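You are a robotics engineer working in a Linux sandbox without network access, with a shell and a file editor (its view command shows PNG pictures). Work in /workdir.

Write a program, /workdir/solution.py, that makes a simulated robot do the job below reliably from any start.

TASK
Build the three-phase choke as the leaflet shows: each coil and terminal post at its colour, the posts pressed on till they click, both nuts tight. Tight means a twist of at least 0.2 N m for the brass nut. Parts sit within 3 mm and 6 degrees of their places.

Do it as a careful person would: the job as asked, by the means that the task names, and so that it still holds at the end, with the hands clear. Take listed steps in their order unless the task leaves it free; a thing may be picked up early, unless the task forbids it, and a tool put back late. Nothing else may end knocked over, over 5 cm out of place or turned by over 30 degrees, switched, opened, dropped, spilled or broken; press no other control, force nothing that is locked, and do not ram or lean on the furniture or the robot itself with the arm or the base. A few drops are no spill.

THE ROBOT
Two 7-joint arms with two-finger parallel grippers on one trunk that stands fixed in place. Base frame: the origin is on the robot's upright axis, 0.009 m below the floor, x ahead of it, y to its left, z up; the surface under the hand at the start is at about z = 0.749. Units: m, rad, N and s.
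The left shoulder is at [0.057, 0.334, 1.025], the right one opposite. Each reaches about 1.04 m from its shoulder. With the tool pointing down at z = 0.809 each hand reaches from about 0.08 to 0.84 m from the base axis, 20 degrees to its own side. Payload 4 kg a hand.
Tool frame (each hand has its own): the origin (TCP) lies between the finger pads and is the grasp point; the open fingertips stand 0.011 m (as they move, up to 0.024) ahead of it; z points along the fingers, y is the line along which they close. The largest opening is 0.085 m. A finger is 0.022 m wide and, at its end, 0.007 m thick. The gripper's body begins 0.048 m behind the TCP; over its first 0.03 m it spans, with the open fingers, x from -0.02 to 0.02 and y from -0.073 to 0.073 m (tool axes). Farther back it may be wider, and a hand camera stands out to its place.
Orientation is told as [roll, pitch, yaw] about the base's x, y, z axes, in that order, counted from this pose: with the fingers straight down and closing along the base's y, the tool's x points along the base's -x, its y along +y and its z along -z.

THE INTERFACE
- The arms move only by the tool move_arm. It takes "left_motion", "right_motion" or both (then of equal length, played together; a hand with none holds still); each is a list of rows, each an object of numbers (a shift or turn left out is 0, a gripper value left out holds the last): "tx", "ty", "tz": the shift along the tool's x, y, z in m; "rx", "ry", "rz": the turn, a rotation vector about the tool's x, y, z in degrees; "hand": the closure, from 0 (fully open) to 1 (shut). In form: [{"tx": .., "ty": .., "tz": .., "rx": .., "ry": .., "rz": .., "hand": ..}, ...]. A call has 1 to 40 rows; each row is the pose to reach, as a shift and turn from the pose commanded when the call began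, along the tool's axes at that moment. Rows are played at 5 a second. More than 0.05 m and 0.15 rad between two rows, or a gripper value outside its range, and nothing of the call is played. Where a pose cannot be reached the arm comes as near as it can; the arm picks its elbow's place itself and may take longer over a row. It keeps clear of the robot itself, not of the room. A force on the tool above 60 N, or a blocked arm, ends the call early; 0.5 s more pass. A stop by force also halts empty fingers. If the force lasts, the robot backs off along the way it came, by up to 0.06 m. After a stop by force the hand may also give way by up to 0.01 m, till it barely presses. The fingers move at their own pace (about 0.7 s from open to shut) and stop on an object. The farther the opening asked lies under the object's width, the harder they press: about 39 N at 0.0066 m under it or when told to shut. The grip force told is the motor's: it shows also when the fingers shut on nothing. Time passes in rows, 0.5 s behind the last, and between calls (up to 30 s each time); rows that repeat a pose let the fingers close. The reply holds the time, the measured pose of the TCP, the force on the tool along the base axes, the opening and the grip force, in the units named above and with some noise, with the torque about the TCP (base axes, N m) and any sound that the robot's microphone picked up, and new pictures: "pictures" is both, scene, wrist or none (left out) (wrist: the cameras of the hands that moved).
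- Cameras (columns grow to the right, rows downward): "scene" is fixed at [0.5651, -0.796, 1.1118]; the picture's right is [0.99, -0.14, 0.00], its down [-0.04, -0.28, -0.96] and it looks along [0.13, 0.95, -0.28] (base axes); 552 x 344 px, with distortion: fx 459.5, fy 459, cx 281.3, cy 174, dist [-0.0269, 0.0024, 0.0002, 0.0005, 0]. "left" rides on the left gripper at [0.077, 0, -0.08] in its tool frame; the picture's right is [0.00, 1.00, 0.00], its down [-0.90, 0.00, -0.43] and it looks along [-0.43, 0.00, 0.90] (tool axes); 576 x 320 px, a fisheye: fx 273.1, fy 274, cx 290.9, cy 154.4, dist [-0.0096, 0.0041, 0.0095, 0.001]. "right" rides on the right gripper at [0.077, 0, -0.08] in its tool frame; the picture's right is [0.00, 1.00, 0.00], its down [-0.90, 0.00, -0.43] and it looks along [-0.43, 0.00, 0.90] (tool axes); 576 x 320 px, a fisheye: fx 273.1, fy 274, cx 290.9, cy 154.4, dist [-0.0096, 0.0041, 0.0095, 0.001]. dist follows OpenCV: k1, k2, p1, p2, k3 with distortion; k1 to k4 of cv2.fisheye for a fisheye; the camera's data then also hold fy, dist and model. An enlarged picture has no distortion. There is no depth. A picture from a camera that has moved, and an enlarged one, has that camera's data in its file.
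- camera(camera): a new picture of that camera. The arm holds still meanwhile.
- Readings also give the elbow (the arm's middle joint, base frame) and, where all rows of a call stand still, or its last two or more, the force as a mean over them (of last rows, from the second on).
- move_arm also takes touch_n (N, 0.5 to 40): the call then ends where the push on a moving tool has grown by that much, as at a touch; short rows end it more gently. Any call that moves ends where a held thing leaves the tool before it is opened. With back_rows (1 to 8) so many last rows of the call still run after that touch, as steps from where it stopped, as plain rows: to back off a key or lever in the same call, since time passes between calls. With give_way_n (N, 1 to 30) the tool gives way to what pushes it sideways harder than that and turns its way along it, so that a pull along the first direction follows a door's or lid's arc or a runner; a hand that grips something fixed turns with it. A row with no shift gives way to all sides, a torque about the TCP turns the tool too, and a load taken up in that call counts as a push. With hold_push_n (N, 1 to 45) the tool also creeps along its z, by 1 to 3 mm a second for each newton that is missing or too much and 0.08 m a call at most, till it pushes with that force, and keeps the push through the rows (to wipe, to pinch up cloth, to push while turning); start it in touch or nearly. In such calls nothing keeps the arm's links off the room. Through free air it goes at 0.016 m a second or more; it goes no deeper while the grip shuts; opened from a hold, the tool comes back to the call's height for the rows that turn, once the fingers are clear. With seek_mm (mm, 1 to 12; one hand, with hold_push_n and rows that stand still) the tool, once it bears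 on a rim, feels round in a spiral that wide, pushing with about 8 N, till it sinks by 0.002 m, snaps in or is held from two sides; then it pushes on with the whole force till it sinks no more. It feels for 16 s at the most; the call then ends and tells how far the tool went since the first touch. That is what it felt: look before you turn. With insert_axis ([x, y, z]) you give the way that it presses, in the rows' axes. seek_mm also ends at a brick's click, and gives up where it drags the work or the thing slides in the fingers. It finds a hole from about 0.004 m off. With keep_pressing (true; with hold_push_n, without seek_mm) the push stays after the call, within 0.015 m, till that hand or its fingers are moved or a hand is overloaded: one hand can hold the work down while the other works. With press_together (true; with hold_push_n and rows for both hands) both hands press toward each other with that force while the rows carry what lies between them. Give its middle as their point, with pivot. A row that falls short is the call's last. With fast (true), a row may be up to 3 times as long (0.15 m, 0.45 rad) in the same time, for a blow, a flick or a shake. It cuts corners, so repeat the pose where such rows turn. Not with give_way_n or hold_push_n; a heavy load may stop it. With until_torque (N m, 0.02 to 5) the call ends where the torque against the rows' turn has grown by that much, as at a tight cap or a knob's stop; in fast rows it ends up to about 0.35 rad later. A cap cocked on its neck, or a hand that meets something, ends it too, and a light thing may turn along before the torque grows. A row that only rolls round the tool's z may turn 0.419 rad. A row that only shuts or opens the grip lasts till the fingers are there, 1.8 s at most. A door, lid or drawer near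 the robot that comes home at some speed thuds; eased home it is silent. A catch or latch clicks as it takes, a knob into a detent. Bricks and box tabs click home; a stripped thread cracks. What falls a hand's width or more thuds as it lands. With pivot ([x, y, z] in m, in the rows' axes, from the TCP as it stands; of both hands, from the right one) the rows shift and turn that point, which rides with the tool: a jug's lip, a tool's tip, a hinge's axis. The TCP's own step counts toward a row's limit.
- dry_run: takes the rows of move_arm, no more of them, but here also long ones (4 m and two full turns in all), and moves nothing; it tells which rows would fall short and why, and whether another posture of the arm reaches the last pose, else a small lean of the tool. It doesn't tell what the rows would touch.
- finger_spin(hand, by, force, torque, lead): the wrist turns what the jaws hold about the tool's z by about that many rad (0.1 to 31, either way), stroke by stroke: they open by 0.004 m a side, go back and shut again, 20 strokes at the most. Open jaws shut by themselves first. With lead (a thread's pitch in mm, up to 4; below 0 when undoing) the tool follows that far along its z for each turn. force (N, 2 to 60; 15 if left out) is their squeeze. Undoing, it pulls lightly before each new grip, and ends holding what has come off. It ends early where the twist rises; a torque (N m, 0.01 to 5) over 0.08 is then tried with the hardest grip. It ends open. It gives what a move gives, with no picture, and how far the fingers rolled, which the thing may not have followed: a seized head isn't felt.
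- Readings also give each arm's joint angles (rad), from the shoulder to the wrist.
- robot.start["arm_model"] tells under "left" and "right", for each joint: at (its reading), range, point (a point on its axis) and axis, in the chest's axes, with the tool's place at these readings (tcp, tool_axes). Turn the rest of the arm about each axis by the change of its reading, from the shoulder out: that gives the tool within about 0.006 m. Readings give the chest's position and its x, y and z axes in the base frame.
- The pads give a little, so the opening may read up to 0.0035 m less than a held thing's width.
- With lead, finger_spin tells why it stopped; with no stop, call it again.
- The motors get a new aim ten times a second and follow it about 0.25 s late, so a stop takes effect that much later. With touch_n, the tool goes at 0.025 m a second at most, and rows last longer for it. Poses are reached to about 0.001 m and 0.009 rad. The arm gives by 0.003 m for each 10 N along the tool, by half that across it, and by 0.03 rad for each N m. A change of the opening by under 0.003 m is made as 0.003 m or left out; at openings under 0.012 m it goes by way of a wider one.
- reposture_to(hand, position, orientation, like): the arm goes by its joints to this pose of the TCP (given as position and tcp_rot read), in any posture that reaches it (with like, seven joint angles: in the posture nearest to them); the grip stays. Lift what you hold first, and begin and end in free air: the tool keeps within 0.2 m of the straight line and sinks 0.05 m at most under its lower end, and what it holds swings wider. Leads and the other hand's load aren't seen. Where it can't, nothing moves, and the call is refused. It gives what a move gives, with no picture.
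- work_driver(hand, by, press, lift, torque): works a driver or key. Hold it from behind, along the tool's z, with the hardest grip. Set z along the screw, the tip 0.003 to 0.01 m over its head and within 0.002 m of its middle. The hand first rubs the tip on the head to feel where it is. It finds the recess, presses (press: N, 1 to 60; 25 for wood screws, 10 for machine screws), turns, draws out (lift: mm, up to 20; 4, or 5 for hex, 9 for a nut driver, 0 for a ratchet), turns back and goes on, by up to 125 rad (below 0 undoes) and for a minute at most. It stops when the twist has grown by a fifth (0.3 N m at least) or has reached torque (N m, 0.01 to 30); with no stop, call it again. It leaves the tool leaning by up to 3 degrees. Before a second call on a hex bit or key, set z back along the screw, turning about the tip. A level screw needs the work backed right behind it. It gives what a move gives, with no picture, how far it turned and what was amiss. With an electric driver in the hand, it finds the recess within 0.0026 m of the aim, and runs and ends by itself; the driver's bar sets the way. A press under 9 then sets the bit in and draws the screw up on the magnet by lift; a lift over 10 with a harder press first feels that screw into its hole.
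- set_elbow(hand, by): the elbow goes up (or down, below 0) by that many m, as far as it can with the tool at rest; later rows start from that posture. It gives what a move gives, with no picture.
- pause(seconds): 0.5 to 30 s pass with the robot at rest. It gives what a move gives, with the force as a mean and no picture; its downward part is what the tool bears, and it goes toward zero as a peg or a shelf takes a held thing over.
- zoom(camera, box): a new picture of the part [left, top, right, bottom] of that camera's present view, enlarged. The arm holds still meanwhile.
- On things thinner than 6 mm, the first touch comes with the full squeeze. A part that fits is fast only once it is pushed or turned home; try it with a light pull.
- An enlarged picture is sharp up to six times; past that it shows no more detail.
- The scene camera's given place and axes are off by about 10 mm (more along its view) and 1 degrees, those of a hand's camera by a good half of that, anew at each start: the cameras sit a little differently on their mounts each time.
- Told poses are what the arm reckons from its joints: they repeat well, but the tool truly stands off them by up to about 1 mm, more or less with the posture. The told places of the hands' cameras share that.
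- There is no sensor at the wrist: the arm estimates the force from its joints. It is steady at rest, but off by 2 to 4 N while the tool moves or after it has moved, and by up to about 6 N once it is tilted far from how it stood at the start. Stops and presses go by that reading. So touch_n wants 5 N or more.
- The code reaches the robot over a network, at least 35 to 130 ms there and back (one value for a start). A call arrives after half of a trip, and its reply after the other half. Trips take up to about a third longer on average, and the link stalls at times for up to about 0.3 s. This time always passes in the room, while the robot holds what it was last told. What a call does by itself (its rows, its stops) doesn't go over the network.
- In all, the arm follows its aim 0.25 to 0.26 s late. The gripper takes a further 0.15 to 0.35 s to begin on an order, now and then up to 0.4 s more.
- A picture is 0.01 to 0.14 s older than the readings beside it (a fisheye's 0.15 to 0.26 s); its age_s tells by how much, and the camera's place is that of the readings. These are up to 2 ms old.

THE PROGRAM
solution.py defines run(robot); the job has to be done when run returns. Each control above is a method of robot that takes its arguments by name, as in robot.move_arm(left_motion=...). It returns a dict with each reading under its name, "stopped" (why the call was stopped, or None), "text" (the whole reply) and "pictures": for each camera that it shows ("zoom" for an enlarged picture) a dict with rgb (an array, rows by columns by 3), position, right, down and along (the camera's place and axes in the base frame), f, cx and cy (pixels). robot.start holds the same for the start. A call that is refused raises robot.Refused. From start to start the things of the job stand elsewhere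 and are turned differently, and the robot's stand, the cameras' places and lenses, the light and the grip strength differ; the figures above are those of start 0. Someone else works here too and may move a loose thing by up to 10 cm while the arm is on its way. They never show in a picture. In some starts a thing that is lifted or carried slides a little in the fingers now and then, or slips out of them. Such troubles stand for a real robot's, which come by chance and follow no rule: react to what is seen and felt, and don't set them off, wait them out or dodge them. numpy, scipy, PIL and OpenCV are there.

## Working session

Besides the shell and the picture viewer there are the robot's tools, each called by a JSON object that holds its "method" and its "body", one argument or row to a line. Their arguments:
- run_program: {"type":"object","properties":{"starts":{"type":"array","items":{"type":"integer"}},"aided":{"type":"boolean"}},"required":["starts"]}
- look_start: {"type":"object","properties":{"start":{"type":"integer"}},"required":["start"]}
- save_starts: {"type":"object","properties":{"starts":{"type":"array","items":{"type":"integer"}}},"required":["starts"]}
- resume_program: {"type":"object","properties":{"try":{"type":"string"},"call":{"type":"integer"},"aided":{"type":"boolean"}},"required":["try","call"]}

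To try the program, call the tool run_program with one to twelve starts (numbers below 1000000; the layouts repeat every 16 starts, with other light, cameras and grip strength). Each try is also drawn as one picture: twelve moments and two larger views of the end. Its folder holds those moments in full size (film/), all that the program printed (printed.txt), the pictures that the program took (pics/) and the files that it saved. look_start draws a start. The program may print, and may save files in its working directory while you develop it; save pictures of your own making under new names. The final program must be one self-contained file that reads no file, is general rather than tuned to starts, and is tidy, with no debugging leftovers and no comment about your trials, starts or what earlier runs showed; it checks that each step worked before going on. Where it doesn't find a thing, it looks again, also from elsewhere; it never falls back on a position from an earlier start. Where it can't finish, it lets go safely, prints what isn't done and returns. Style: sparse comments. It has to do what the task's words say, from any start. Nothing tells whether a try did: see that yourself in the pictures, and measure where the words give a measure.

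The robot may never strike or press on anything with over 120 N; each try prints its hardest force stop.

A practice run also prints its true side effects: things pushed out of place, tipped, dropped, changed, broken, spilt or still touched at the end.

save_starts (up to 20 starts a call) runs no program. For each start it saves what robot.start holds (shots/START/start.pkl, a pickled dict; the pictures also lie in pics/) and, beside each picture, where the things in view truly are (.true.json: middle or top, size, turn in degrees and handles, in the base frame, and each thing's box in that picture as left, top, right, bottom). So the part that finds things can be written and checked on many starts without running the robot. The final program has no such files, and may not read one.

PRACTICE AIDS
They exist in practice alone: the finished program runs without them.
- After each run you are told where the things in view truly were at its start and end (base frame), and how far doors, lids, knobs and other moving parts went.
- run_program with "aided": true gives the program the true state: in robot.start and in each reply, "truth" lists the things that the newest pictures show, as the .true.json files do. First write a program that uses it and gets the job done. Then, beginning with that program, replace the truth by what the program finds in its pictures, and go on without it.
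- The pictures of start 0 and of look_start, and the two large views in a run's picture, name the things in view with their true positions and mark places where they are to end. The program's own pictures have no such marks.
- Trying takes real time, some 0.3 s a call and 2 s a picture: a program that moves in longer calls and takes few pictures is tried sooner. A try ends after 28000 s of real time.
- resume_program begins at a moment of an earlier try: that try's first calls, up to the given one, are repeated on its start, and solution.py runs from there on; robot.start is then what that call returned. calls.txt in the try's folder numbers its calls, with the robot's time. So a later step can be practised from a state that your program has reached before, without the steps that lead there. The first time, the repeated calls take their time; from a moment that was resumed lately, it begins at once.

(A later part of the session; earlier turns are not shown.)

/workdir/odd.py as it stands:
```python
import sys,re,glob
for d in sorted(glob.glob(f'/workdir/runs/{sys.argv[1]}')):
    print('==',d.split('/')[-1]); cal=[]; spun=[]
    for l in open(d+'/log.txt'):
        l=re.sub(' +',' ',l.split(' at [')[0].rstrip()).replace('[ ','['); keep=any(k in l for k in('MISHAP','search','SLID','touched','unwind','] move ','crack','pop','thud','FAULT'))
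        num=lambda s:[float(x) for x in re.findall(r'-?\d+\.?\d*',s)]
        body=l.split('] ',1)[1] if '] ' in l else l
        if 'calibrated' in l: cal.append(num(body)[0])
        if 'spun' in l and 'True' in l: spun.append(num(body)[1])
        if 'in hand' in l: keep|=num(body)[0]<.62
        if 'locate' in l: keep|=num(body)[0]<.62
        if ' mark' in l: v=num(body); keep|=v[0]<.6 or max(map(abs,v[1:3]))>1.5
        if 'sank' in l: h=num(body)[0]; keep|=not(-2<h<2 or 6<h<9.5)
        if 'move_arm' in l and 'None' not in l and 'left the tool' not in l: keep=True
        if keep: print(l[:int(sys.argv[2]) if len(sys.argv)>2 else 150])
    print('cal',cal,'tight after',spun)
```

{"method": "run_program", "body": {
  "starts": [44,45,46,47,48,49,50,51]
}}

```text
start 44: the program ran to its end; ended at 1420 s after 532 calls; force stops 0; side effects: none; picture: runs/026_start44/film.png
truly, at the start (base frame, m): choke foot middle [0.62, 0.032, 0.8], turned -87.0 degrees; lamination pack middle [0.663, 0.221, 0.783], turned -84.0 degrees; lamination pack middle [0.707, 0.226, 0.783], turned -84.0 degrees; lamination pack middle [0.751, 0.231, 0.783], turned -84.0 degrees; red coil middle [0.48, -0.194, 0.765], turned -87.0 degrees; yellow coil middle [0.572, -0.135, 0.765], turned -71.0 degrees; blue coil middle [0.663, -0.205, 0.765], turned -84.0 degrees; yoke pack middle [0.744, -0.189, 0.747], turned -98.0 degrees; clamp bar middle [0.499, 0.013, 0.747], turned -99.0 degrees; insulating sleeve middle [0.712, 0.092, 0.792], turned -66.0 degrees; insulating sleeve middle [0.734, 0.045, 0.792], turned -66.0 degrees; red terminal post middle [0.421, 0.093, 0.752], turned -78.0 degrees; yellow terminal post middle [0.523, 0.229, 0.752], turned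 -58.0 degrees; blue terminal post middle [0.449, 0.271, 0.752], turned -66.0 degrees; brass nut middle [0.604, 0.167, 0.745], turned -108.0 degrees; brass nut middle [0.564, 0.291, 0.745], turned -61.0 degrees
truly, at the end (base frame, m): choke foot middle [0.62, 0.032, 0.8], turned -87.0 degrees; lamination pack middle [0.631, 0.032, 0.781], turned -87.0 degrees; lamination pack middle [0.62, 0.032, 0.781], turned -87.0 degrees; lamination pack middle [0.61, 0.031, 0.781], turned -87.0 degrees; red coil middle [0.617, 0.082, 0.79], turned -87.0 degrees; yellow coil middle [0.62, 0.032, 0.79], turned -87.0 degrees; blue coil middle [0.623, -0.018, 0.79], turned -87.0 degrees; yoke pack middle [0.621, 0.032, 0.831], turned -88.0 degrees; clamp bar middle [0.621, 0.032, 0.843], turned -87.0 degrees; insulating sleeve middle [0.616, 0.117, 0.791], turned -78.0 degrees; insulating sleeve middle [0.625, -0.054, 0.791], turned -48.0 degrees; red terminal post middle [0.619, 0.068, 0.86], turned -8.0 degrees; yellow terminal post middle [0.621, 0.032, 0.86], turned 5.0 degrees; blue terminal post middle [0.623, -0.004, 0.86], turned -18.0 degrees; brass nut middle [0.625, -0.053, 0.853], turned 62.0 degrees; brass nut middle [0.616, 0.116, 0.853], turned -72.0 degrees
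fit the pack: the left arm stopped: stopped in row 6 (left hand): the held thing left the tool; the commanded pose is now the measured one
The choke is built.

start 45: the program ran to its end; ended at 1473 s after 555 calls; force stops 0; side effects: none; picture: runs/026_start45/film.png
truly, at the start (base frame, m): choke foot middle [0.687, 0.082, 0.797], turned -79.0 degrees; lamination pack middle [0.68, 0.326, 0.78], turned -96.0 degrees; lamination pack middle [0.724, 0.322, 0.78], turned -96.0 degrees; lamination pack middle [0.768, 0.318, 0.78], turned -96.0 degrees; red coil middle [0.541, -0.139, 0.762], turned -90.0 degrees; yellow coil middle [0.543, -0.058, 0.762], turned -63.0 degrees; blue coil middle [0.769, -0.203, 0.762], turned -78.0 degrees; yoke pack middle [0.853, -0.124, 0.744], turned -90.0 degrees; clamp bar middle [0.607, 0.023, 0.744], turned -75.0 degrees; insulating sleeve middle [0.807, 0.134, 0.789], turned -105.0 degrees; insulating sleeve middle [0.794, 0.084, 0.789], turned -105.0 degrees; red terminal post middle [0.487, 0.068, 0.749], turned -89.0 degrees; yellow terminal post middle [0.455, 0.107, 0.749], turned -57.0 degrees; blue terminal post middle [0.519, 0.236, 0.749], turned -65.0 degrees; brass nut middle [0.633, 0.205, 0.742], turned -70.0 degrees; brass nut middle [0.601, 0.266, 0.742], turned -99.0 degrees
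truly, at the end (base frame, m): choke foot middle [0.686, 0.083, 0.797], turned -96.0 degrees; lamination pack middle [0.696, 0.081, 0.779], turned -96.0 degrees; lamination pack middle [0.686, 0.083, 0.779], turned -96.0 degrees; lamination pack middle [0.676, 0.084, 0.779], turned -96.0 degrees; red coil middle [0.692, 0.132, 0.787], turned -96.0 degrees; yellow coil middle [0.687, 0.082, 0.787], turned -96.0 degrees; blue coil middle [0.681, 0.032, 0.787], turned -96.0 degrees; yoke pack middle [0.687, 0.083, 0.829], turned -96.0 degrees; clamp bar middle [0.687, 0.083, 0.84], turned -96.0 degrees; insulating sleeve middle [0.695, 0.168, 0.788], turned -129.0 degrees; insulating sleeve middle [0.677, -0.001, 0.788], turned -130.0 degrees; red terminal post middle [0.691, 0.118, 0.858], turned -35.0 degrees; yellow terminal post middle [0.687, 0.083, 0.858], turned 19.0 degrees; blue terminal post middle [0.683, 0.047, 0.858], turned -11.0 degrees; brass nut middle [0.677, -0.002, 0.851], turned -168.0 degrees; brass nut middle [0.695, 0.167, 0.851], turned -155.0 degrees
The choke is built.

start 46: the program ran to its end; ended at 1463 s after 505 calls; force stops 0; side effects: none; picture: runs/026_start46/film.png
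truly, at the start (base frame, m): choke foot middle [0.614, 0.088, 0.801], turned -84.0 degrees; lamination pack middle [0.643, 0.325, 0.784], turned -95.0 degrees; lamination pack middle [0.687, 0.321, 0.784], turned -95.0 degrees; lamination pack middle [0.73, 0.317, 0.784], turned -95.0 degrees; red coil middle [0.423, -0.054, 0.766], turned -80.0 degrees; yellow coil middle [0.596, -0.114, 0.766], turned -79.0 degrees; blue coil middle [0.571, -0.201, 0.766], turned -81.0 degrees; yoke pack middle [0.772, -0.14, 0.748], turned -81.0 degrees; clamp bar middle [0.512, 0.052, 0.748], turned -87.0 degrees; insulating sleeve middle [0.74, 0.048, 0.793], turned -101.0 degrees; insulating sleeve middle [0.73, -0.003, 0.793], turned -101.0 degrees; red terminal post middle [0.426, 0.127, 0.753], turned -91.0 degrees; yellow terminal post middle [0.506, 0.194, 0.753], turned -119.0 degrees; blue terminal post middle [0.576, 0.353, 0.753], turned -81.0 degrees; brass nut middle [0.589, 0.243, 0.746], turned -81.0 degrees; brass nut middle [0.562, 0.291, 0.746], turned -72.0 degrees
truly, at the end (base frame, m): choke foot middle [0.614, 0.088, 0.801], turned -84.0 degrees; lamination pack middle [0.625, 0.089, 0.783], turned -84.0 degrees; lamination pack middle [0.615, 0.088, 0.783], turned -84.0 degrees; lamination pack middle [0.605, 0.087, 0.783], turned -84.0 degrees; red coil middle [0.61, 0.137, 0.791], turned -84.0 degrees; yellow coil middle [0.615, 0.087, 0.791], turned -84.0 degrees; blue coil middle [0.62, 0.038, 0.791], turned -84.0 degrees; yoke pack middle [0.615, 0.087, 0.833], turned -84.0 degrees; clamp bar middle [0.615, 0.088, 0.844], turned -84.0 degrees; insulating sleeve middle [0.605, 0.172, 0.792], turned -65.0 degrees; insulating sleeve middle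 [0.624, 0.004, 0.792], turned -154.0 degrees; red terminal post middle [0.611, 0.123, 0.862], turned -25.0 degrees; yellow terminal post middle [0.615, 0.088, 0.862], turned -53.0 degrees; blue terminal post middle [0.618, 0.052, 0.862], turned -31.0 degrees; brass nut middle [0.623, 0.003, 0.854], turned 132.0 degrees; brass nut middle [0.605, 0.173, 0.854], turned -140.0 degrees
fit the red coil: the red coil is not where it was
The choke is built.

start 47: the program ran to its end; ended at 1365 s after 490 calls; force stops 0; side effects: none; picture: runs/026_start47/film.png
truly, at the start (base frame, m): choke foot middle [0.629, -0.019, 0.797], turned -93.0 degrees; lamination pack middle [0.65, 0.175, 0.78], turned -84.0 degrees; lamination pack middle [0.694, 0.179, 0.78], turned -84.0 degrees; lamination pack middle [0.738, 0.184, 0.78], turned -84.0 degrees; red coil middle [0.426, -0.242, 0.762], turned -97.0 degrees; yellow coil middle [0.56, -0.171, 0.762], turned -120.0 degrees; blue coil middle [0.651, -0.244, 0.762], turned -128.0 degrees; yoke pack middle [0.736, -0.165, 0.744], turned -84.0 degrees; clamp bar middle [0.466, -0.075, 0.744], turned -110.0 degrees; insulating sleeve middle [0.735, -0.009, 0.789], turned -85.0 degrees; insulating sleeve middle [0.739, -0.061, 0.789], turned -85.0 degrees; red terminal post middle [0.468, 0.104, 0.749], turned -86.0 degrees; yellow terminal post middle [0.479, 0.192, 0.749], turned -100.0 degrees; blue terminal post middle [0.565, 0.272, 0.749], turned -70.0 degrees; brass nut middle [0.526, 0.066, 0.742], turned -66.0 degrees; brass nut middle [0.574, 0.134, 0.742], turned -75.0 degrees
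truly, at the end (base frame, m): choke foot middle [0.629, -0.019, 0.797], turned -93.0 degrees; lamination pack middle [0.639, -0.019, 0.779], turned -93.0 degrees; lamination pack middle [0.629, -0.019, 0.779], turned -93.0 degrees; lamination pack middle [0.619, -0.018, 0.779], turned -93.0 degrees; red coil middle [0.632, 0.032, 0.787], turned -93.0 degrees; yellow coil middle [0.629, -0.019, 0.787], turned -93.0 degrees; blue coil middle [0.626, -0.068, 0.787], turned -93.0 degrees; yoke pack middle [0.629, -0.018, 0.828], turned -93.0 degrees; clamp bar middle [0.63, -0.018, 0.84], turned -93.0 degrees; insulating sleeve middle [0.634, 0.066, 0.788], turned -24.0 degrees; insulating sleeve middle [0.624, -0.103, 0.788], turned -73.0 degrees; red terminal post middle [0.632, 0.017, 0.858], turned -149.0 degrees; yellow terminal post middle [0.63, -0.018, 0.857], turned 167.0 degrees; blue terminal post middle [0.628, -0.054, 0.857], turned -164.0 degrees; brass nut middle [0.624, -0.104, 0.85], turned 167.0 degrees; brass nut middle [0.634, 0.066, 0.85], turned -99.0 degrees
fit the sleeve: the left arm stopped: stopped in row 14 (left hand): the held thing left the tool; the commanded pose is now the measured one
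The choke is built.

start 48: the program ran to its end; ended at 1531 s after 578 calls; force stops 0; side effects: none; picture: runs/026_start48/film.png
truly, at the start (base frame, m): choke foot middle [0.69, 0.048, 0.794], turned -74.0 degrees; lamination pack middle [0.683, 0.316, 0.777], turned -85.0 degrees; lamination pack middle [0.727, 0.32, 0.777], turned -85.0 degrees; lamination pack middle [0.771, 0.324, 0.777], turned -85.0 degrees; red coil middle [0.641, -0.235, 0.759], turned -78.0 degrees; yellow coil middle [0.683, -0.104, 0.759], turned -57.0 degrees; blue coil middle [0.717, -0.224, 0.759], turned -89.0 degrees; yoke pack middle [0.866, -0.088, 0.741], turned -78.0 degrees; clamp bar middle [0.581, 0.026, 0.742], turned -95.0 degrees; insulating sleeve middle [0.785, 0.076, 0.786], turned -51.0 degrees; insulating sleeve middle [0.818, 0.036, 0.786], turned -51.0 degrees; red terminal post middle [0.592, 0.17, 0.746], turned -82.0 degrees; yellow terminal post middle [0.528, 0.192, 0.746], turned -83.0 degrees; blue terminal post middle [0.578, 0.207, 0.746], turned -96.0 degrees; brass nut middle [0.632, 0.202, 0.739], turned -80.0 degrees; brass nut middle [0.627, 0.261, 0.739], turned -47.0 degrees
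truly, at the end (base frame, m): choke foot middle [0.69, 0.049, 0.794], turned -86.0 degrees; lamination pack middle [0.701, 0.049, 0.776], turned -86.0 degrees; lamination pack middle [0.691, 0.048, 0.776], turned -86.0 degrees; lamination pack middle [0.681, 0.048, 0.776], turned -86.0 degrees; red coil middle [0.688, 0.098, 0.784], turned -86.0 degrees; yellow coil middle [0.69, 0.048, 0.784], turned -86.0 degrees; blue coil middle [0.694, -0.001, 0.784], turned -86.0 degrees; yoke pack middle [0.691, 0.049, 0.826], turned -86.0 degrees; clamp bar middle [0.691, 0.048, 0.838], turned -86.0 degrees; insulating sleeve middle [0.685, 0.133, 0.785], turned -47.0 degrees; insulating sleeve middle [0.697, -0.036, 0.785], turned -46.0 degrees; red terminal post middle [0.689, 0.084, 0.855], turned -108.0 degrees; yellow terminal post middle [0.691, 0.048, 0.855], turned 11.0 degrees; blue terminal post middle [0.694, 0.012, 0.855], turned 13.0 degrees; brass nut middle [0.696, -0.036, 0.848], turned 160.0 degrees; brass nut middle [0.684, 0.133, 0.848], turned -112.0 degrees
fit the clamp bar: the clamp bar is not where it was
The choke is built.

start 49: the program ran to its end; ended at 1460 s after 574 calls; force stops 0; side effects: none; picture: runs/026_start49/film.png
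truly, at the start (base frame, m): choke foot middle [0.687, -0.032, 0.802], turned -88.0 degrees; lamination pack middle [0.672, 0.216, 0.785], turned -78.0 degrees; lamination pack middle [0.715, 0.225, 0.785], turned -78.0 degrees; lamination pack middle [0.758, 0.235, 0.785], turned -78.0 degrees; red coil middle [0.567, -0.276, 0.767], turned -99.0 degrees; yellow coil middle [0.611, -0.189, 0.767], turned -95.0 degrees; blue coil middle [0.709, -0.268, 0.767], turned -92.0 degrees; yoke pack middle [0.789, -0.231, 0.749], turned -82.0 degrees; clamp bar middle [0.582, -0.009, 0.75], turned -72.0 degrees; insulating sleeve middle [0.802, 0.067, 0.794], turned -85.0 degrees; insulating sleeve middle [0.807, 0.015, 0.794], turned -85.0 degrees; red terminal post middle [0.479, 0.103, 0.754], turned -53.0 degrees; yellow terminal post middle [0.595, 0.192, 0.754], turned -68.0 degrees; blue terminal post middle [0.419, 0.106, 0.754], turned -101.0 degrees; brass nut middle [0.601, 0.133, 0.747], turned -84.0 degrees; brass nut middle [0.493, 0.189, 0.747], turned -111.0 degrees
truly, at the end (base frame, m): choke foot middle [0.687, -0.032, 0.802], turned -88.0 degrees; lamination pack middle [0.698, -0.032, 0.784], turned -88.0 degrees; lamination pack middle [0.688, -0.032, 0.784], turned -88.0 degrees; lamination pack middle [0.678, -0.033, 0.784], turned -88.0 degrees; red coil middle [0.686, 0.018, 0.792], turned -88.0 degrees; yellow coil middle [0.687, -0.032, 0.792], turned -88.0 degrees; blue coil middle [0.69, -0.082, 0.792], turned -88.0 degrees; yoke pack middle [0.688, -0.032, 0.834], turned -88.0 degrees; clamp bar middle [0.688, -0.032, 0.846], turned -88.0 degrees; insulating sleeve middle [0.684, 0.053, 0.793], turned -37.0 degrees; insulating sleeve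 middle [0.691, -0.117, 0.793], turned -90.0 degrees; red terminal post middle [0.686, 0.004, 0.863], turned -110.0 degrees; yellow terminal post middle [0.688, -0.032, 0.863], turned -155.0 degrees; blue terminal post middle [0.689, -0.068, 0.863], turned 178.0 degrees; brass nut middle [0.69, -0.117, 0.856], turned 140.0 degrees; brass nut middle [0.684, 0.053, 0.856], turned -107.0 degrees
fit the sleeve: the left arm stopped: stopped in row 13 (left hand): the held thing left the tool; the commanded pose is now the measured one
fit the clamp bar: the clamp bar is not where it was
The choke is built.

start 50: the program ran to its end; ended at 1430 s after 530 calls; force stops 0; side effects: none; picture: runs/026_start50/film.png
truly, at the start (base frame, m): choke foot middle [0.591, -0.009, 0.798], turned -90.0 degrees; lamination pack middle [0.679, 0.197, 0.781], turned -91.0 degrees; lamination pack middle [0.723, 0.197, 0.781], turned -91.0 degrees; lamination pack middle [0.767, 0.196, 0.781], turned -91.0 degrees; red coil middle [0.419, -0.152, 0.763], turned -99.0 degrees; yellow coil middle [0.547, -0.165, 0.763], turned -65.0 degrees; blue coil middle [0.641, -0.191, 0.763], turned -78.0 degrees; yoke pack middle [0.724, -0.208, 0.745], turned -101.0 degrees; clamp bar middle [0.487, 0.008, 0.745], turned -90.0 degrees; insulating sleeve middle [0.685, 0.023, 0.79], turned -65.0 degrees; insulating sleeve middle [0.707, -0.024, 0.79], turned -65.0 degrees; red terminal post middle [0.62, 0.125, 0.75], turned -98.0 degrees; yellow terminal post middle [0.528, 0.199, 0.75], turned -92.0 degrees; blue terminal post middle [0.428, 0.204, 0.75], turned -58.0 degrees; brass nut middle [0.608, 0.173, 0.743], turned -60.0 degrees; brass nut middle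 [0.479, 0.152, 0.743], turned -123.0 degrees
truly, at the end (base frame, m): choke foot middle [0.592, -0.009, 0.798], turned -90.0 degrees; lamination pack middle [0.602, -0.009, 0.78], turned -90.0 degrees; lamination pack middle [0.592, -0.009, 0.78], turned -90.0 degrees; lamination pack middle [0.582, -0.009, 0.78], turned -90.0 degrees; red coil middle [0.591, 0.041, 0.788], turned -90.0 degrees; yellow coil middle [0.593, -0.009, 0.788], turned -90.0 degrees; blue coil middle [0.592, -0.058, 0.788], turned -89.0 degrees; yoke pack middle [0.592, -0.01, 0.83], turned -90.0 degrees; clamp bar middle [0.592, -0.009, 0.841], turned -90.0 degrees; insulating sleeve middle [0.591, 0.075, 0.789], turned -49.0 degrees; insulating sleeve middle [0.592, -0.094, 0.789], turned -79.0 degrees; red terminal post middle [0.592, 0.027, 0.859], turned -172.0 degrees; yellow terminal post middle [0.592, -0.009, 0.859], turned -32.0 degrees; blue terminal post middle [0.592, -0.045, 0.859], turned 2.0 degrees; brass nut middle [0.591, 0.076, 0.851], turned -114.0 degrees; brass nut middle [0.592, -0.094, 0.851], turned 120.0 degrees
fit the yellow coil: the yellow coil is not where it was
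fit the nut: the right arm stopped: stopped in row 6 (right hand): the held thing left the tool; the commanded pose is now the measured one
fit the nut: the right arm stopped: stopped in row 8 (right hand): the held thing left the tool; the commanded pose is now the measured one
The choke is built.

start 51: the program ran to its end; ended at 1339 s after 505 calls; force stops 0; side effects: none; picture: runs/026_start51/film.png
truly, at the start (base frame, m): choke foot middle [0.649, -0.009, 0.798], turned -80.0 degrees; lamination pack middle [0.677, 0.228, 0.781], turned -90.0 degrees; lamination pack middle [0.721, 0.228, 0.781], turned -90.0 degrees; lamination pack middle [0.765, 0.228, 0.781], turned -90.0 degrees; red coil middle [0.453, -0.183, 0.763], turned -68.0 degrees; yellow coil middle [0.449, -0.102, 0.763], turned -84.0 degrees; blue coil middle [0.582, -0.188, 0.763], turned -93.0 degrees; yoke pack middle [0.767, -0.253, 0.745], turned -92.0 degrees; clamp bar middle [0.548, -0.047, 0.745], turned -83.0 degrees; insulating sleeve middle [0.761, 0.01, 0.79], turned -95.0 degrees; insulating sleeve middle [0.756, -0.042, 0.79], turned -95.0 degrees; red terminal post middle [0.463, 0.039, 0.75], turned -96.0 degrees; yellow terminal post middle [0.561, 0.097, 0.75], turned -79.0 degrees; blue terminal post middle [0.481, 0.116, 0.75], turned -108.0 degrees; brass nut middle [0.621, 0.124, 0.743], turned -82.0 degrees; brass nut middle [0.584, 0.195, 0.743], turned -92.0 degrees
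truly, at the end (base frame, m): choke foot middle [0.649, -0.009, 0.798], turned -80.0 degrees; lamination pack middle [0.659, -0.008, 0.78], turned -80.0 degrees; lamination pack middle [0.649, -0.009, 0.78], turned -80.0 degrees; lamination pack middle [0.639, -0.011, 0.78], turned -80.0 degrees; red coil middle [0.641, 0.04, 0.788], turned -80.0 degrees; yellow coil middle [0.649, -0.009, 0.788], turned -80.0 degrees; blue coil middle [0.658, -0.058, 0.788], turned -80.0 degrees; yoke pack middle [0.649, -0.009, 0.83], turned -80.0 degrees; clamp bar middle [0.649, -0.009, 0.841], turned -80.0 degrees; insulating sleeve middle [0.634, 0.075, 0.789], turned -146.0 degrees; insulating sleeve middle [0.663, -0.093, 0.789], turned -130.0 degrees; red terminal post middle [0.643, 0.027, 0.859], turned -116.0 degrees; yellow terminal post middle [0.649, -0.009, 0.859], turned -144.0 degrees; blue terminal post middle [0.655, -0.044, 0.859], turned 157.0 degrees; brass nut middle [0.663, -0.093, 0.851], turned 167.0 degrees; brass nut middle [0.634, 0.075, 0.852], turned -132.0 degrees
The choke is built.
```

```bash
cd /workdir && cp -r dev /tmp/dev_026 && python3 odd.py '026*' 170 2>&1 | head -90; ls runs/026_start44; for d in runs/026_start*; do echo -n "$d: "; grep -h "spun" $d/log.txt 2>/dev/null | tail -3 | awk '{printf "%s | ", $0}' | cut -c1-260; echo; done
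```

```text
== 026_start44
[80 189s] in hand pack 0.9 moved [0.17 -0.21 4.13] [4. 9. -0.] SLID [0.4 1.1 -3.8]
[99 224s] MISHAP the left arm stopped: stopped in row 6 (left hand): the held thing left the tool; the commanded pose is now the measured one [682.4 172.9 801.2] [-3 7 -1
[107 240s] search pack pack 0.75 [704.7 224.9 749.5] [97 -85 1695] propped; pack 0.50 [765.4 229.5 743.9] [172 -155 -1439] propped;
[113 276s] locate nut 0.58 0.35 moved [4. -2.8 -0.1] [0 0 0]
[163 368s] in hand pack 0.79 moved [1.64 0.13 5.91] [-1. 17. -1.] SLID [0.2 0.9 -3.8]
[266 569s] in hand yoke 0.93 moved [-0. -0.03 2.19] [0. 7. -0.] SLID [1.2 -1.7 -6.9]
[288 612s] in hand clamp bar 0.91 moved [0.33 -0.15 3.51] [2. 5. 2.] SLID [-0.5 0.5 -2.3]
[431 1260s] in hand red post 0.88 moved [-1.07 0.05 4.14] [-3. 158. 0.] SLID [0.6 0. 0.6]
cal [0.94, 0.93] tight after [5.637, 4.241, 0.192]
== 026_start45
[29 54s] move clamp bar [87.6 18.3 -0.1] [0 0 -250]
[38 102s] in hand clamp bar 0.94 moved [0.17 -0.06 2.71] [-1. -2. -0.] SLID [-1.7 -0.1 -0.8]
[47 113s] move foot [0. 0. 0.] [0 0 -300]
[76 176s] sank 21.3 [1. -0.5] [-0.1 0.5 -1. ]
cal [0.93, 0.94] tight after [6.65, 3.543, 0.017]
== 026_start46
[1 1s] unwind left
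[162 380s] locate red coil 0.15 0.95 moved [7.3 -9.1 1.4] [0 -3 75]
[162 380s] MISHAP the red coil is not where it was None
[170 395s] search red coil red coil 0.80 [439.7 6.4 737. ] [-1 1 1807];
[386 1233s] unwind left
cal [0.93, 0.94] tight after [6.685, 2.199, 0.384]
== 026_start47
[67 197s] sank 120.9 [0.4 0. ] [-0.1 -1.5 0.9]
[70 202s] move_arm stopped in row 14 (left hand): the held thing left the tool; the commanded pose is now the measured one {'heard': 'thud'}
[70 202s] MISHAP the left arm stopped: stopped in row 14 (left hand): the held thing left the tool; the commanded pose is now the measured one [634.5 65.8 836.5] [-2 -6 7
[189 441s] in hand red coil 0.8 moved [-1.07 0.02 2.83] [-2. -44. -2.] SLID [1. -1.7 -2.8]
cal [0.94, 0.95] tight after [3.002, 3.718, 0.017]
== 026_start48
[1 2s] unwind left
[31 73s] move foot [0. 0. 0.] [0 0 -200]
[64 170s] in hand sleeve 0.89 moved [1.68 0.09 -4.17] [-1. 93. 0.] SLID [-1.7 -1.1 5.3]
[67 178s] in hand sleeve 0.8 moved [-1.64 0.05 4.34] [-0. -89. 0.] SLID [-0.3 -0.3 -1.3]
[298 652s] locate clamp bar 0.07 0.96 moved [-6.2 -11. 0. ] [0 0 44]
[298 652s] MISHAP the clamp bar is not where it was None
[306 667s] search clamp bar clamp bar 0.92 [590.9 -54.7 731.9] [0 0 1491]; clamp bar 0.60 [593.9 -18.8 731.8] [0 0 1487];
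[442 1237s] unwind right
[557 1494s] sank 2.0 [0.2 -0.1] [0.9 -0.4 0.2]
cal [0.93, 0.94] tight after [3.752, 3.002, 0.192]
== 026_start49
[29 55s] move clamp bar [6.3 19. 0. ] [0 0 -250]
[80 181s] move_arm stopped in row 13 (left hand): the held thing left the tool; the commanded pose is now the measured one {'heard': 'thud'}
[80 181s] MISHAP the left arm stopped: stopped in row 13 (left hand): the held thing left the tool; the commanded pose is now the measured one [706.2 -114.6 879.1] [1 4 -
[89 207s] search sleeve sleeve 0.94 [721.5 -95.1 745.5] [0 -1 0] propped;
[213 450s] in hand red coil 0.77 moved [1.7 0.15 -0.25] [-1. 23. -2.] SLID [-1.6 1.5 -4.3]
[301 613s] touched 8.3
[304 616s] locate clamp bar 0.1 0.97 moved [2.2 9.5 0.2] [0 0 -3]
[304 616s] MISHAP the clamp bar is not where it was None
[312 631s] search clamp bar clamp bar 0.93 [543.6 40.4 740.2] [0 0 1653]; clamp bar 0.64 [540.6 76.3 740.1] [0 -1 1652];
[544 1415s] in hand blue post 0.93 moved [-2.38 0.11 7.01] [-11. -5. -0.] SLID [0.3 0.5 0.8]
cal [0.95, 0.95] tight after [2.705, 3.735, 0.017]
== 026_start50
[124 275s] in hand pack 0.76 moved [-0.43 -0.07 2.8 ] [1. 8. -1.] SLID [0.6 -0.2 -4.8]
[180 386s] locate yellow coil 0.03 1.0 moved [2.2 6.8 0. ] [0 0 -2]
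[180 386s] MISHAP the yellow coil is not where it was None
[188 400s] search yellow coil yellow coil 0.86 [450.2 -172.2 734.3] [0 0 1927];
[224 479s] in hand blue coil 0.74 moved [-0.33 -0.12 13.94] [2. 2. -3.] SLID [0.2 -1.5 -3.5]
[321 833s] MISHAP the right arm stopped: stopped in row 6 (right hand): the held thing left the tool; the commanded pose is now the measured one [478.7 152.2 760.3] [0 -1
[330 858s] search nut nut 0.89 [480.2 147.7 734.4] [0 0 0];
[342 892s] MISHAP the right arm stopped: stopped in row 8 (right hand): the held thing left the tool; the commanded pose is now the measured one [512. 87.3 814.2] [5 -3 4
[350 909s] search nut nut 0.90 [505. 104.6 734.4] [0 1 0];
cal [0.93, 0.93] tight after [2.897, 2.566, 5.411]
== 026_start51
[377 1062s] unwind right
cal [0.95, 0.95] tight after [4.206, 3.107, 0.017]
calls.txt
f0032_sleeve0.jpg
f0039_held_sleeve0.jpg
f0040_foot0.jpg
f0041_mark0.jpg
f0043_held_sleeve0.jpg
f0050_sleeve0.jpg
f0052_sleeve0.jpg
f0059_held_sleeve0.jpg
f0060_foot0.jpg
f0061_mark0.jpg
f0063_held_sleeve0.jpg
f0068_held_sleeve0.jpg
f0071_sleeve0.jpg
f0073_pack0.jpg
f0080_held_pack0.jpg
f0081_foot0.jpg
f0083_held_pack0.jpg
f0091_pack0.jpg
f0093_pack0.jpg
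f0109_pack0.jpg
f0112_pack0.jpg
f0113_nut0.jpg
f0114_nut0.jpg
f0116_pack0.jpg
f0125_held_pack0.jpg
f0135_pack0.jpg
f0142_held_pack0.jpg
f0143_foot0.jpg
f0145_held_pack0.jpg
f0153_pack0.jpg
f0155_pack0.jpg
f0163_held_pack0.jpg
f0164_foot0.jpg
f0166_held_pack0.jpg
f0173_pack0.jpg
f0175_foot0.jpg
f0183_foot0.jpg
f0194_red_coil0.jpg
f0201_held_red_coil0.jpg
f0202_foot0.jpg
f0203_mark0.jpg
f0205_held_red_coil0.jpg
f0211_red_coil0.jpg
f0214_yellow_coil0.jpg
f0224_held_yellow_coil0.jpg
f0225_foot0.jpg
f0226_mark0.jpg
f0228_held_yellow_coil0.jpg
f0232_held_yellow_coil0.jpg
f0235_yellow_coil0.jpg
f0237_blue_coil0.jpg
f0244_held_blue_coil0.jpg
f0245_foot0.jpg
f0246_mark0.jpg
f0248_held_blue_coil0.jpg
f0257_blue_coil0.jpg
f0259_yoke0.jpg
f0266_held_yoke0.jpg
f0267_foot0.jpg
f0269_held_yoke0.jpg
f0278_yoke0.jpg
f0281_clamp_bar0.jpg
f0288_held_clamp_bar0.jpg
f0289_foot0.jpg
f0291_held_clamp_bar0.jpg
f0300_clamp_bar0.jpg
f0302_nut0.jpg
f0309_held_nut0.jpg
f0310_foot0.jpg
f0311_mark0.jpg
f0313_held_nut0.jpg
f0320_nut0.jpg
f0331_nut0.jpg
f0338_nut0.jpg
f0339_nut0.jpg
f0341_nut0.jpg
f0348_held_nut0.jpg
f0359_nut0.jpg
f0367_held_nut0.jpg
f0368_foot0.jpg
f0369_mark0.jpg
f0371_held_nut0.jpg
f0378_nut0.jpg
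f0387_nut0.jpg
f0394_nut0.jpg
f0395_nut0.jpg
f0397_nut0.jpg
f0405_nut0.jpg
f0414_nut0.jpg
f0424_red_post0.jpg
f0431_held_red_post0.jpg
f0432_foot0.jpg
f0433_mark0.jpg
f0435_held_red_post0.jpg
f0441_red_post0.jpg
f0443_red_post0.jpg
f0458_red_post0.jpg
f0460_yellow_post0.jpg
f0467_held_yellow_post0.jpg
f0468_foot0.jpg
f0469_mark0.jpg
f0471_held_yellow_post0.jpg
f0475_held_yellow_post0.jpg
f0478_yellow_post0.jpg
f0480_yellow_post0.jpg
f0496_yellow_post0.jpg
f0498_blue_post0.jpg
f0508_held_blue_post0.jpg
f0509_foot0.jpg
f0510_mark0.jpg
f0512_held_blue_post0.jpg
f0518_blue_post0.jpg
f0520_blue_post0.jpg
f0531_blue_post0.jpg
film
film.png
fits.pkl
log.txt
pics
printed.txt
search0107.pkl
solution.py
runs/026_start44: [401 1131s]   spun 2.4 5.637 True 0.35 (h-2.88 l0.01) [ 0.6  0.3 26.8] | [410 1195s]   spun 2.0 4.241 True 0.35 (h1.59 l0.01) [ 0.3 -0.2 27.1] | [420 1230s]   spun 1.8 0.192 True 0.35 (h-0.31 l0.00) [ 0.  -0.  26.8] | 

runs/026_start45: [424 1204s]   spun 2.8 6.65 True 0.35 (h2.55 l0.01) [ 0.7 -0.6 25.3] | [431 1256s]   spun 2.3 3.543 True 0.35 (h2.72 l0.01) [ 0.6 -0.7 26.9] | [441 1294s]   spun 1.8 0.017 True 0.35 (h3.03 l0.00) [-0.5 -0.2 26.7] | 

runs/026_start46: [377 1177s]   spun 2.7 6.685 True 0.35 (h2.04 l0.02) [ 0.6 -0.1 25.9] | [384 1226s]   spun 1.8 2.199 True 0.35 (h3.05 l0.01) [-0.   0.4 26.2] | [396 1280s]   spun 1.8 0.384 True 0.35 (h2.51 l0.01) [ 0.   0.6 27.2] | 

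runs/026_start47: [365 1089s]   spun 2.3 3.002 True 0.35 (h-3.13 l0.01) [-0.2  0.2 27.2] | [374 1151s]   spun 2.3 3.718 True 0.35 (h2.11 l0.01) [ 0.2 -0.4 27.3] | [382 1184s]   spun 1.8 0.017 True 0.35 (h0.00 l0.01) [ 0.1 -0.1 27. ] | 

runs/026_start48: [440 1230s]   spun 2.4 3.752 True 0.35 (h-4.31 l0.00) [ 0.2 -0.3 25.7] | [452 1297s]   spun 2.2 3.002 True 0.35 (h0.91 l0.01) [ 0.  -0.1 27.1] | [460 1331s]   spun 1.8 0.192 True 0.35 (h-0.14 l0.00) [ 0.4 -0.2 27.4] | 

runs/026_start49: [441 1176s]   spun 2.1 2.705 True 0.35 (h-2.04 l0.01) [-0.6 -0.6 26.7] | [449 1239s]   spun 3.0 3.735 True 0.35 (h2.55 l0.01) [-0.  -0.3 26.1] | [460 1275s]   spun 1.9 0.017 True 0.35 (h0.02 l0.00) [ 0.8  0.6 27. ] | 

runs/026_start50: [402 1159s]   spun 2.1 2.897 True 0.35 (h-2.87 l0.00) [-0.5  0.1 26.3] | [409 1191s]   spun 2.1 2.566 True 0.35 (h-1.73 l0.01) [-0.2  0.8 26.7] | [416 1236s]   spun 1.8 5.411 True 0.35 (h-2.01 l0.01) [-0.1  0.6 25.6] | 

runs/026_start51: [375 1055s]   spun 2.6 4.206 True 0.35 (h-4.37 l0.01) [ 0.   0.5 26.7] | [388 1126s]   spun 3.0 3.107 True 0.35 (h0.02 l0.01) [-0.1 -0.3 24.6] | [400 1164s]   spun 1.8 0.017 True 0.35 (h-0.00 l0.00) [ 0.7  0.3 26.8] | 
```

View /workdir/runs/026_start50/film.png

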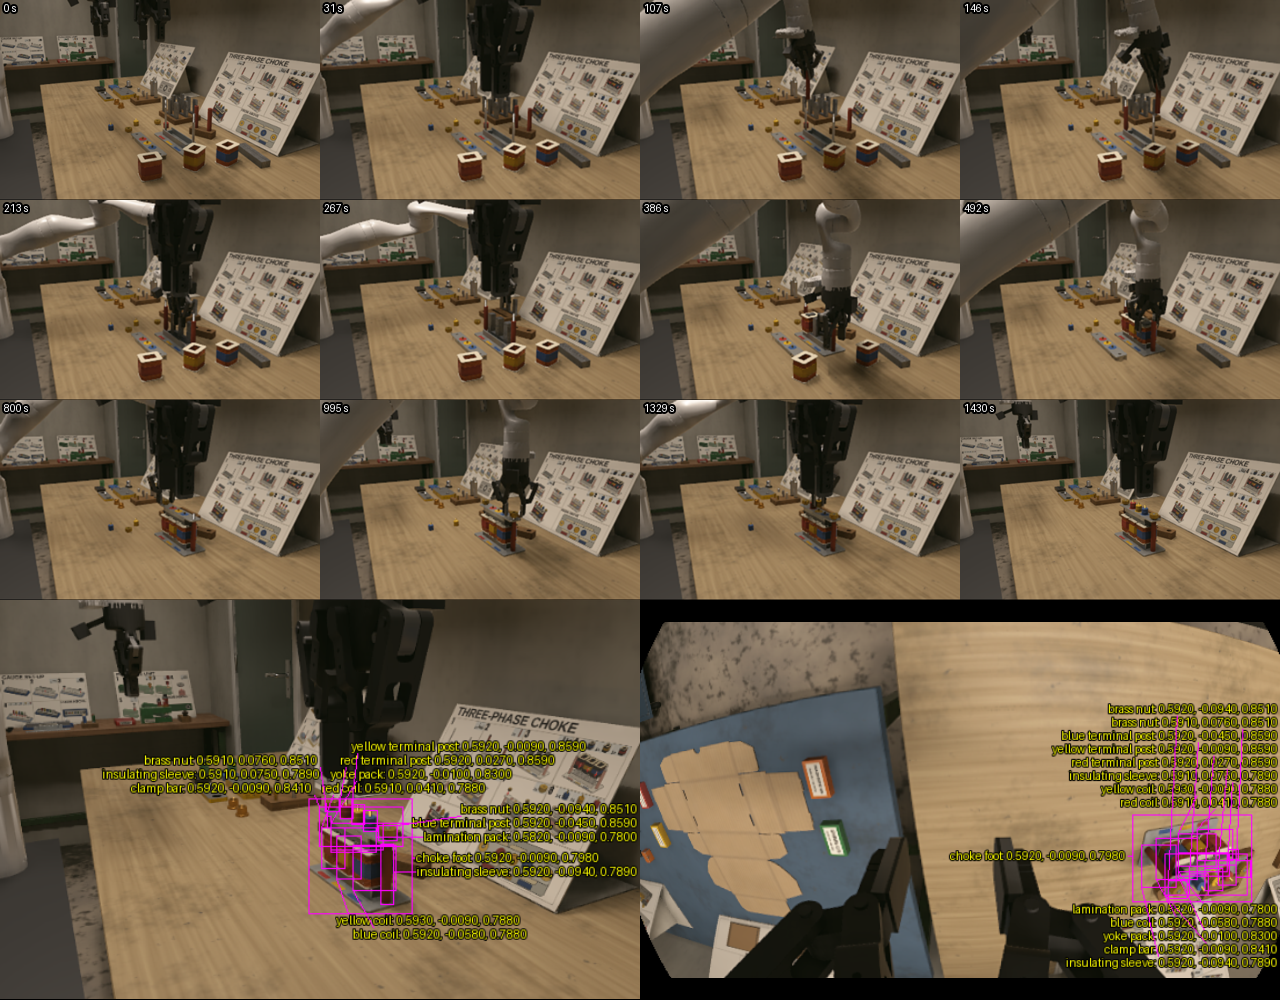

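```bash
cd /workdir && awk -F'[][ ]' '$2>=372 && $2<=420' runs/026_start50/log.txt | cut -c1-330; grep -n "finger_spin" runs/026_start50/calls.txt | cut -c1-300; cat dev/dbg.py
```

```text
[374 1003s]     knurl 0.94 [ 0.3  0.4 -0.4] [ 24   0 163]
[374 1003s]   locate nut 0.82 0.98 moved [0.4 0.3 0.4] [-3  8  0] at [591.8 -94.2 849. ] [ -5  10 268] 
[374 1003s]   nut height 5.14
[375 1004s]     settle [ 3.7  0.9 -3.8] [0.28 0.42 0.79]
[376 1005s]     settle [ 3.7  0.9 -3.8] [-0.42 -0.48 -0.11]
[377 1006s]     settle [-8.9 -2.5  5.3] [0.18 0.22 0.09]
[381 1077s]     finger_spin None {'fingers rolled': 17.977, 'strokes': 6}
[381 1077s]   spun 4.4 17.977 False 0.35 (h-5.14 l0.01) [ 0.6 -0.1 23.3]
[386 1094s]     knurl 0.95 [ 0.8  0.1 -0.8] [ -1 -24 216]
[386 1094s]   locate nut 0.81 0.98 moved [ 0.3 -0.3  0.3] [-13 -10   0] at [592.2 -94.4 845.7] [-12  -9 268] 
[386 1094s]   nut height 1.84
[387 1095s]     settle [1.  3.3 3.4] [ 0.64  0.22 -0.31]
[388 1096s]     settle [-0.4  0.8 -7.6] [ 0.34 -0.48 -0.31]
[389 1097s]     settle [-1.   2.8  3.4] [ 0.34 -0.48 -0.41]
[392 1123s]     finger_spin None {'fingers rolled': 5.725, 'strokes': 3}
[392 1123s]   spun 1.1 5.725 False 0.35 (h-2.32 l0.01) [-0.1  0.1 25.4]
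[395 1131s]     knurl 0.95 [ 0.8  0.1 -0.7] [ -3 -24 263]
[395 1131s]   locate nut 0.81 0.98 moved [-0.   0.1 -0.2] [-13  -9   0] at [592.1 -94.4 844.3] [-13  -8 269] 
[395 1131s]   nut height 0.47
[396 1131s]     knurl 0.94 [ 1.4 -0.1 -1.3] [-11 -32 262]
[396 1131s]   locate nut 0.81 0.98 moved [-0.  0. -0.] [-13  -8   0] at [592.1 -94.4 844.3] [-13  -7 269] 
[396 1131s]   posture right [ 0.1  0.9 -0.8  1.2  0.6  1.3  2.6] [0. 0. 0.]
[398 1134s]     knurl 0.95 [ 1.3  0.  -1.2] [ -2 -32   0]
[398 1134s]   locate nut 0.82 0.98 moved [ 0.1 -0.  -0.1] [-12  -9   0] at [592.2 -94.3 844.2] [-12  -8 269] 
[398 1134s]   nut height 0.32
[399 1135s]     settle [1.  3.3 2.1] [ 0.25 -0.02 -0.03]
[402 1159s]     finger_spin the twist at the wrist rose to the torque asked for {'fingers rolled': 2.897, 'strokes': 3}
[402 1159s]   spun 2.1 2.897 True 0.35 (h-2.87 l0.00) [-0.5  0.1 26.3]
[403 1160s]   posture right [ 0.4  0.8 -0.   1.2  0.   1.2 -0.2] [0. 0. 0.]
[405 1168s]     knurl 0.95 [ 1.2 -0.2 -1. ] [-11 -33 145]
[405 1168s]   locate nut 0.82 0.98 moved [-0.   0.6 -0.2] [ -8 -17   0] at [591.2  75.6 844.2] [ -3 -13 269] 
[405 1168s]   nut height 0.34
[406 1169s]     settle [ 1.2 -2.   2.3] [ 0.07 -0.31 -0.57]
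[409 1191s]     finger_spin the twist at the wrist rose to the torque asked for {'fingers rolled': 2.566, 'strokes': 3}
[409 1191s]   spun 2.1 2.566 True 0.35 (h-1.73 l0.01) [-0.2  0.8 26.7]
[410 1192s]   posture right [ 0.6  1.  -0.3  0.7  0.2  1.4  0.7] [0. 0. 0.]
[412 1198s]     knurl 0.95 [ 0.8 -0.  -0.7] [ -6 -26  17]
[412 1198s]   locate nut 0.83 0.98 moved [-0.2  0.   0.3] [-14  -9   0] at [592.  -94.4 843.9] [-14  -8 269] 
[412 1198s]   nut height 0.03
[413 1199s]     settle [1.5 1.4 2.4] [-0.15 -0.44 -0.22]
[416 1236s]     finger_spin the twist at the wrist rose to the torque asked for {'fingers rolled': 5.411, 'strokes': 4}
[416 1236s]   spun 1.8 5.411 True 0.35 (h-2.01 l0.01) [-0.1  0.6 25.6]
[417 1237s]   posture right [ 0.3  0.8 -0.2  1.2  0.2  1.2  0.6] [0. 0. 0.]
[417 1237s] plan red post direct left 0.56 (h1.83 l0.10) (h0.53 l0.10)
[417 1237s]   posture right [ 0.3  0.8 -0.2  1.2  0.2  1.2  0.6] [0. 0. 0.]
[418 1245s]   posture left [-1.5  0.6 -1.9  1.9  0.6  1.5  2.5] [0. 0. 0.]
[420 1252s]   locate red post 0.91 1.0 moved [-0.8 -1.1  0.4] [0 4 0] at [619.8 125.1 734.9] [  -3    2 1833] 
291:291 658.4 s finger_spin
299:299 730.5 s finger_spin
307:307 800.3 s finger_spin
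371:371 994.9 s finger_spin
381:381 1077.3 s finger_spin
392:392 1123.0 s finger_spin
402:402 1158.8 s finger_spin
409:409 1190.8 s finger_spin
416:416 1235.8 s finger_spin
import time as _time
np.set_printoptions(precision=4, suppress=True, linewidth=200)
_LOG = {"file": None, "n": 0, "clock": 0, "calls": 0}
def note(*a):
    if _LOG["file"] is None: _LOG["file"] = open("log.txt", "w")
    print(f"[{_LOG['calls']} {_LOG['clock']:.0f}s]", *a, file=_LOG["file"], flush=True)
def mm(frame):
    return f"{np.round(frame[:3,3]*1e3,1)} {np.round(turn_of(frame)*1e3).astype(int)}"
def show(name, sights, frame):
    for k, s in enumerate(sights):
        im = np.clip(s.view.image[..., ::-1], 0, 255).astype(np.uint8).copy()
        for p in s.view.project(s.outline(frame, 2000)[0]): cv2.circle(im, (int(round(p[0])), int(round(p[1]))), 1, (0, 255, 0), -1)
        import pickle
        with open("fits.pkl", "ab") as f: pickle.dump((_LOG["calls"], name, s.view.f, s.view.centre, s.view.tool, s.view.camera, s.view.width, s.view.camera @ s.to_camera @ frame), f)
        cv2.imwrite(f"f{_LOG['calls']:04d}_{name.replace(' ','_')}{k}.jpg", im)
class Spy:
    def __init__(self, robot): self._r = robot; self.start = robot.start; self.Refused = robot.Refused
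    def __getattr__(self, name):
        f = getattr(self._r, name)
        def call(**kw):
            _LOG["calls"] += 1
            r = f(**kw)
            _LOG["clock"] = r.get("clock", _LOG["clock"]) or _LOG["clock"]
            if r.get("truth"): _LOG["truth"] = r["truth"]
            odd = {k: v for k, v in r.items() if k not in self.start and "allow a turn" not in k and k not in ("truth",) and "mean force" not in k and "times; it has" not in k and not k.startswith("stop")}
            if (r.get("stopped") and "changed by as much" not in r["stopped"]) or odd: note("   ", name, str(r.get("stopped"))[:200], odd or "")
            return r
        return call
def hl(arm, frame):
    h, l = arm.heading(frame); return f"(h{h:.2f} l{length(l):.2f})"
def dump(part, bench, views):
    import pickle
    state = dict(index=bench.parts.index(part), table=bench.table, holders={k.name: v[1] for k, v in bench.holders.items()}, spread=bench.spread,
                 parts=[(p.kind.name, p.frame, p.chromas, p.colours, p.built) for p in bench.parts],
                 views=[(v.f, v.centre, v.tool, v.camera, v.width) for v in views])
    pickle.dump(state, open(f"search{_LOG['calls']:04d}.pkl", "wb"))
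```

```bash
cd /workdir && for r in 017 018 019 020 021 022 023 024 025; do python3 odd.py "$r*" 170 2>/dev/null | grep -E "^==|tight after" | paste - - | sed 's/cal \[[^]]*\]//' ; done
```

```text
== 017_start0	
== 018_start0	
== 019_start0	 tight after [4.712, 6.877, 0.297]
== 019_start18	 tight after [4.276, 5.411, 0.017]
== 019_start28	 tight after [5.637, 3.142, 0.035]
== 019_start29	 tight after [4.416, 3.334, 0.035]
== 019_start30	 tight after [3.334, 1.902, 0.367]
== 019_start31	 tight after [4.904, 3.718, 0.506]
== 019_start32	 tight after [4.189, 3.718, 0.035]
== 019_start33	 tight after [5.637, 4.294, 5.637]
== 019_start34	 tight after [5.76, 2.723, 0.017]
== 019_start35	 tight after [4.014, 2.199, 0.017]
== 020_start33	
== 021_start33	
== 022_start18	
== 023_start18	
== 024_start36	 tight after [8.796, 3.334, 8.622]
== 024_start37	 tight after [4.311, 3.718, 0.384]
== 024_start38	 tight after [5.637, 1.344, 0.035]
== 024_start39	 tight after [9.25, 3.107, 0.384]
== 024_start40	 tight after [8.779, 3.962, 5.655]
== 024_start41	 tight after [4.712, 6.667, 0.297]
== 024_start42	 tight after [2.88, 2.566, 0.192]
== 024_start43	 tight after [3.752, 3.334, 2.478]
== 025_start17	 tight after []
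== 025_start19	 tight after []
== 025_start22	 tight after []
== 025_start24	 tight after []
== 025_start25	 tight after []
== 025_start30	 tight after []
```

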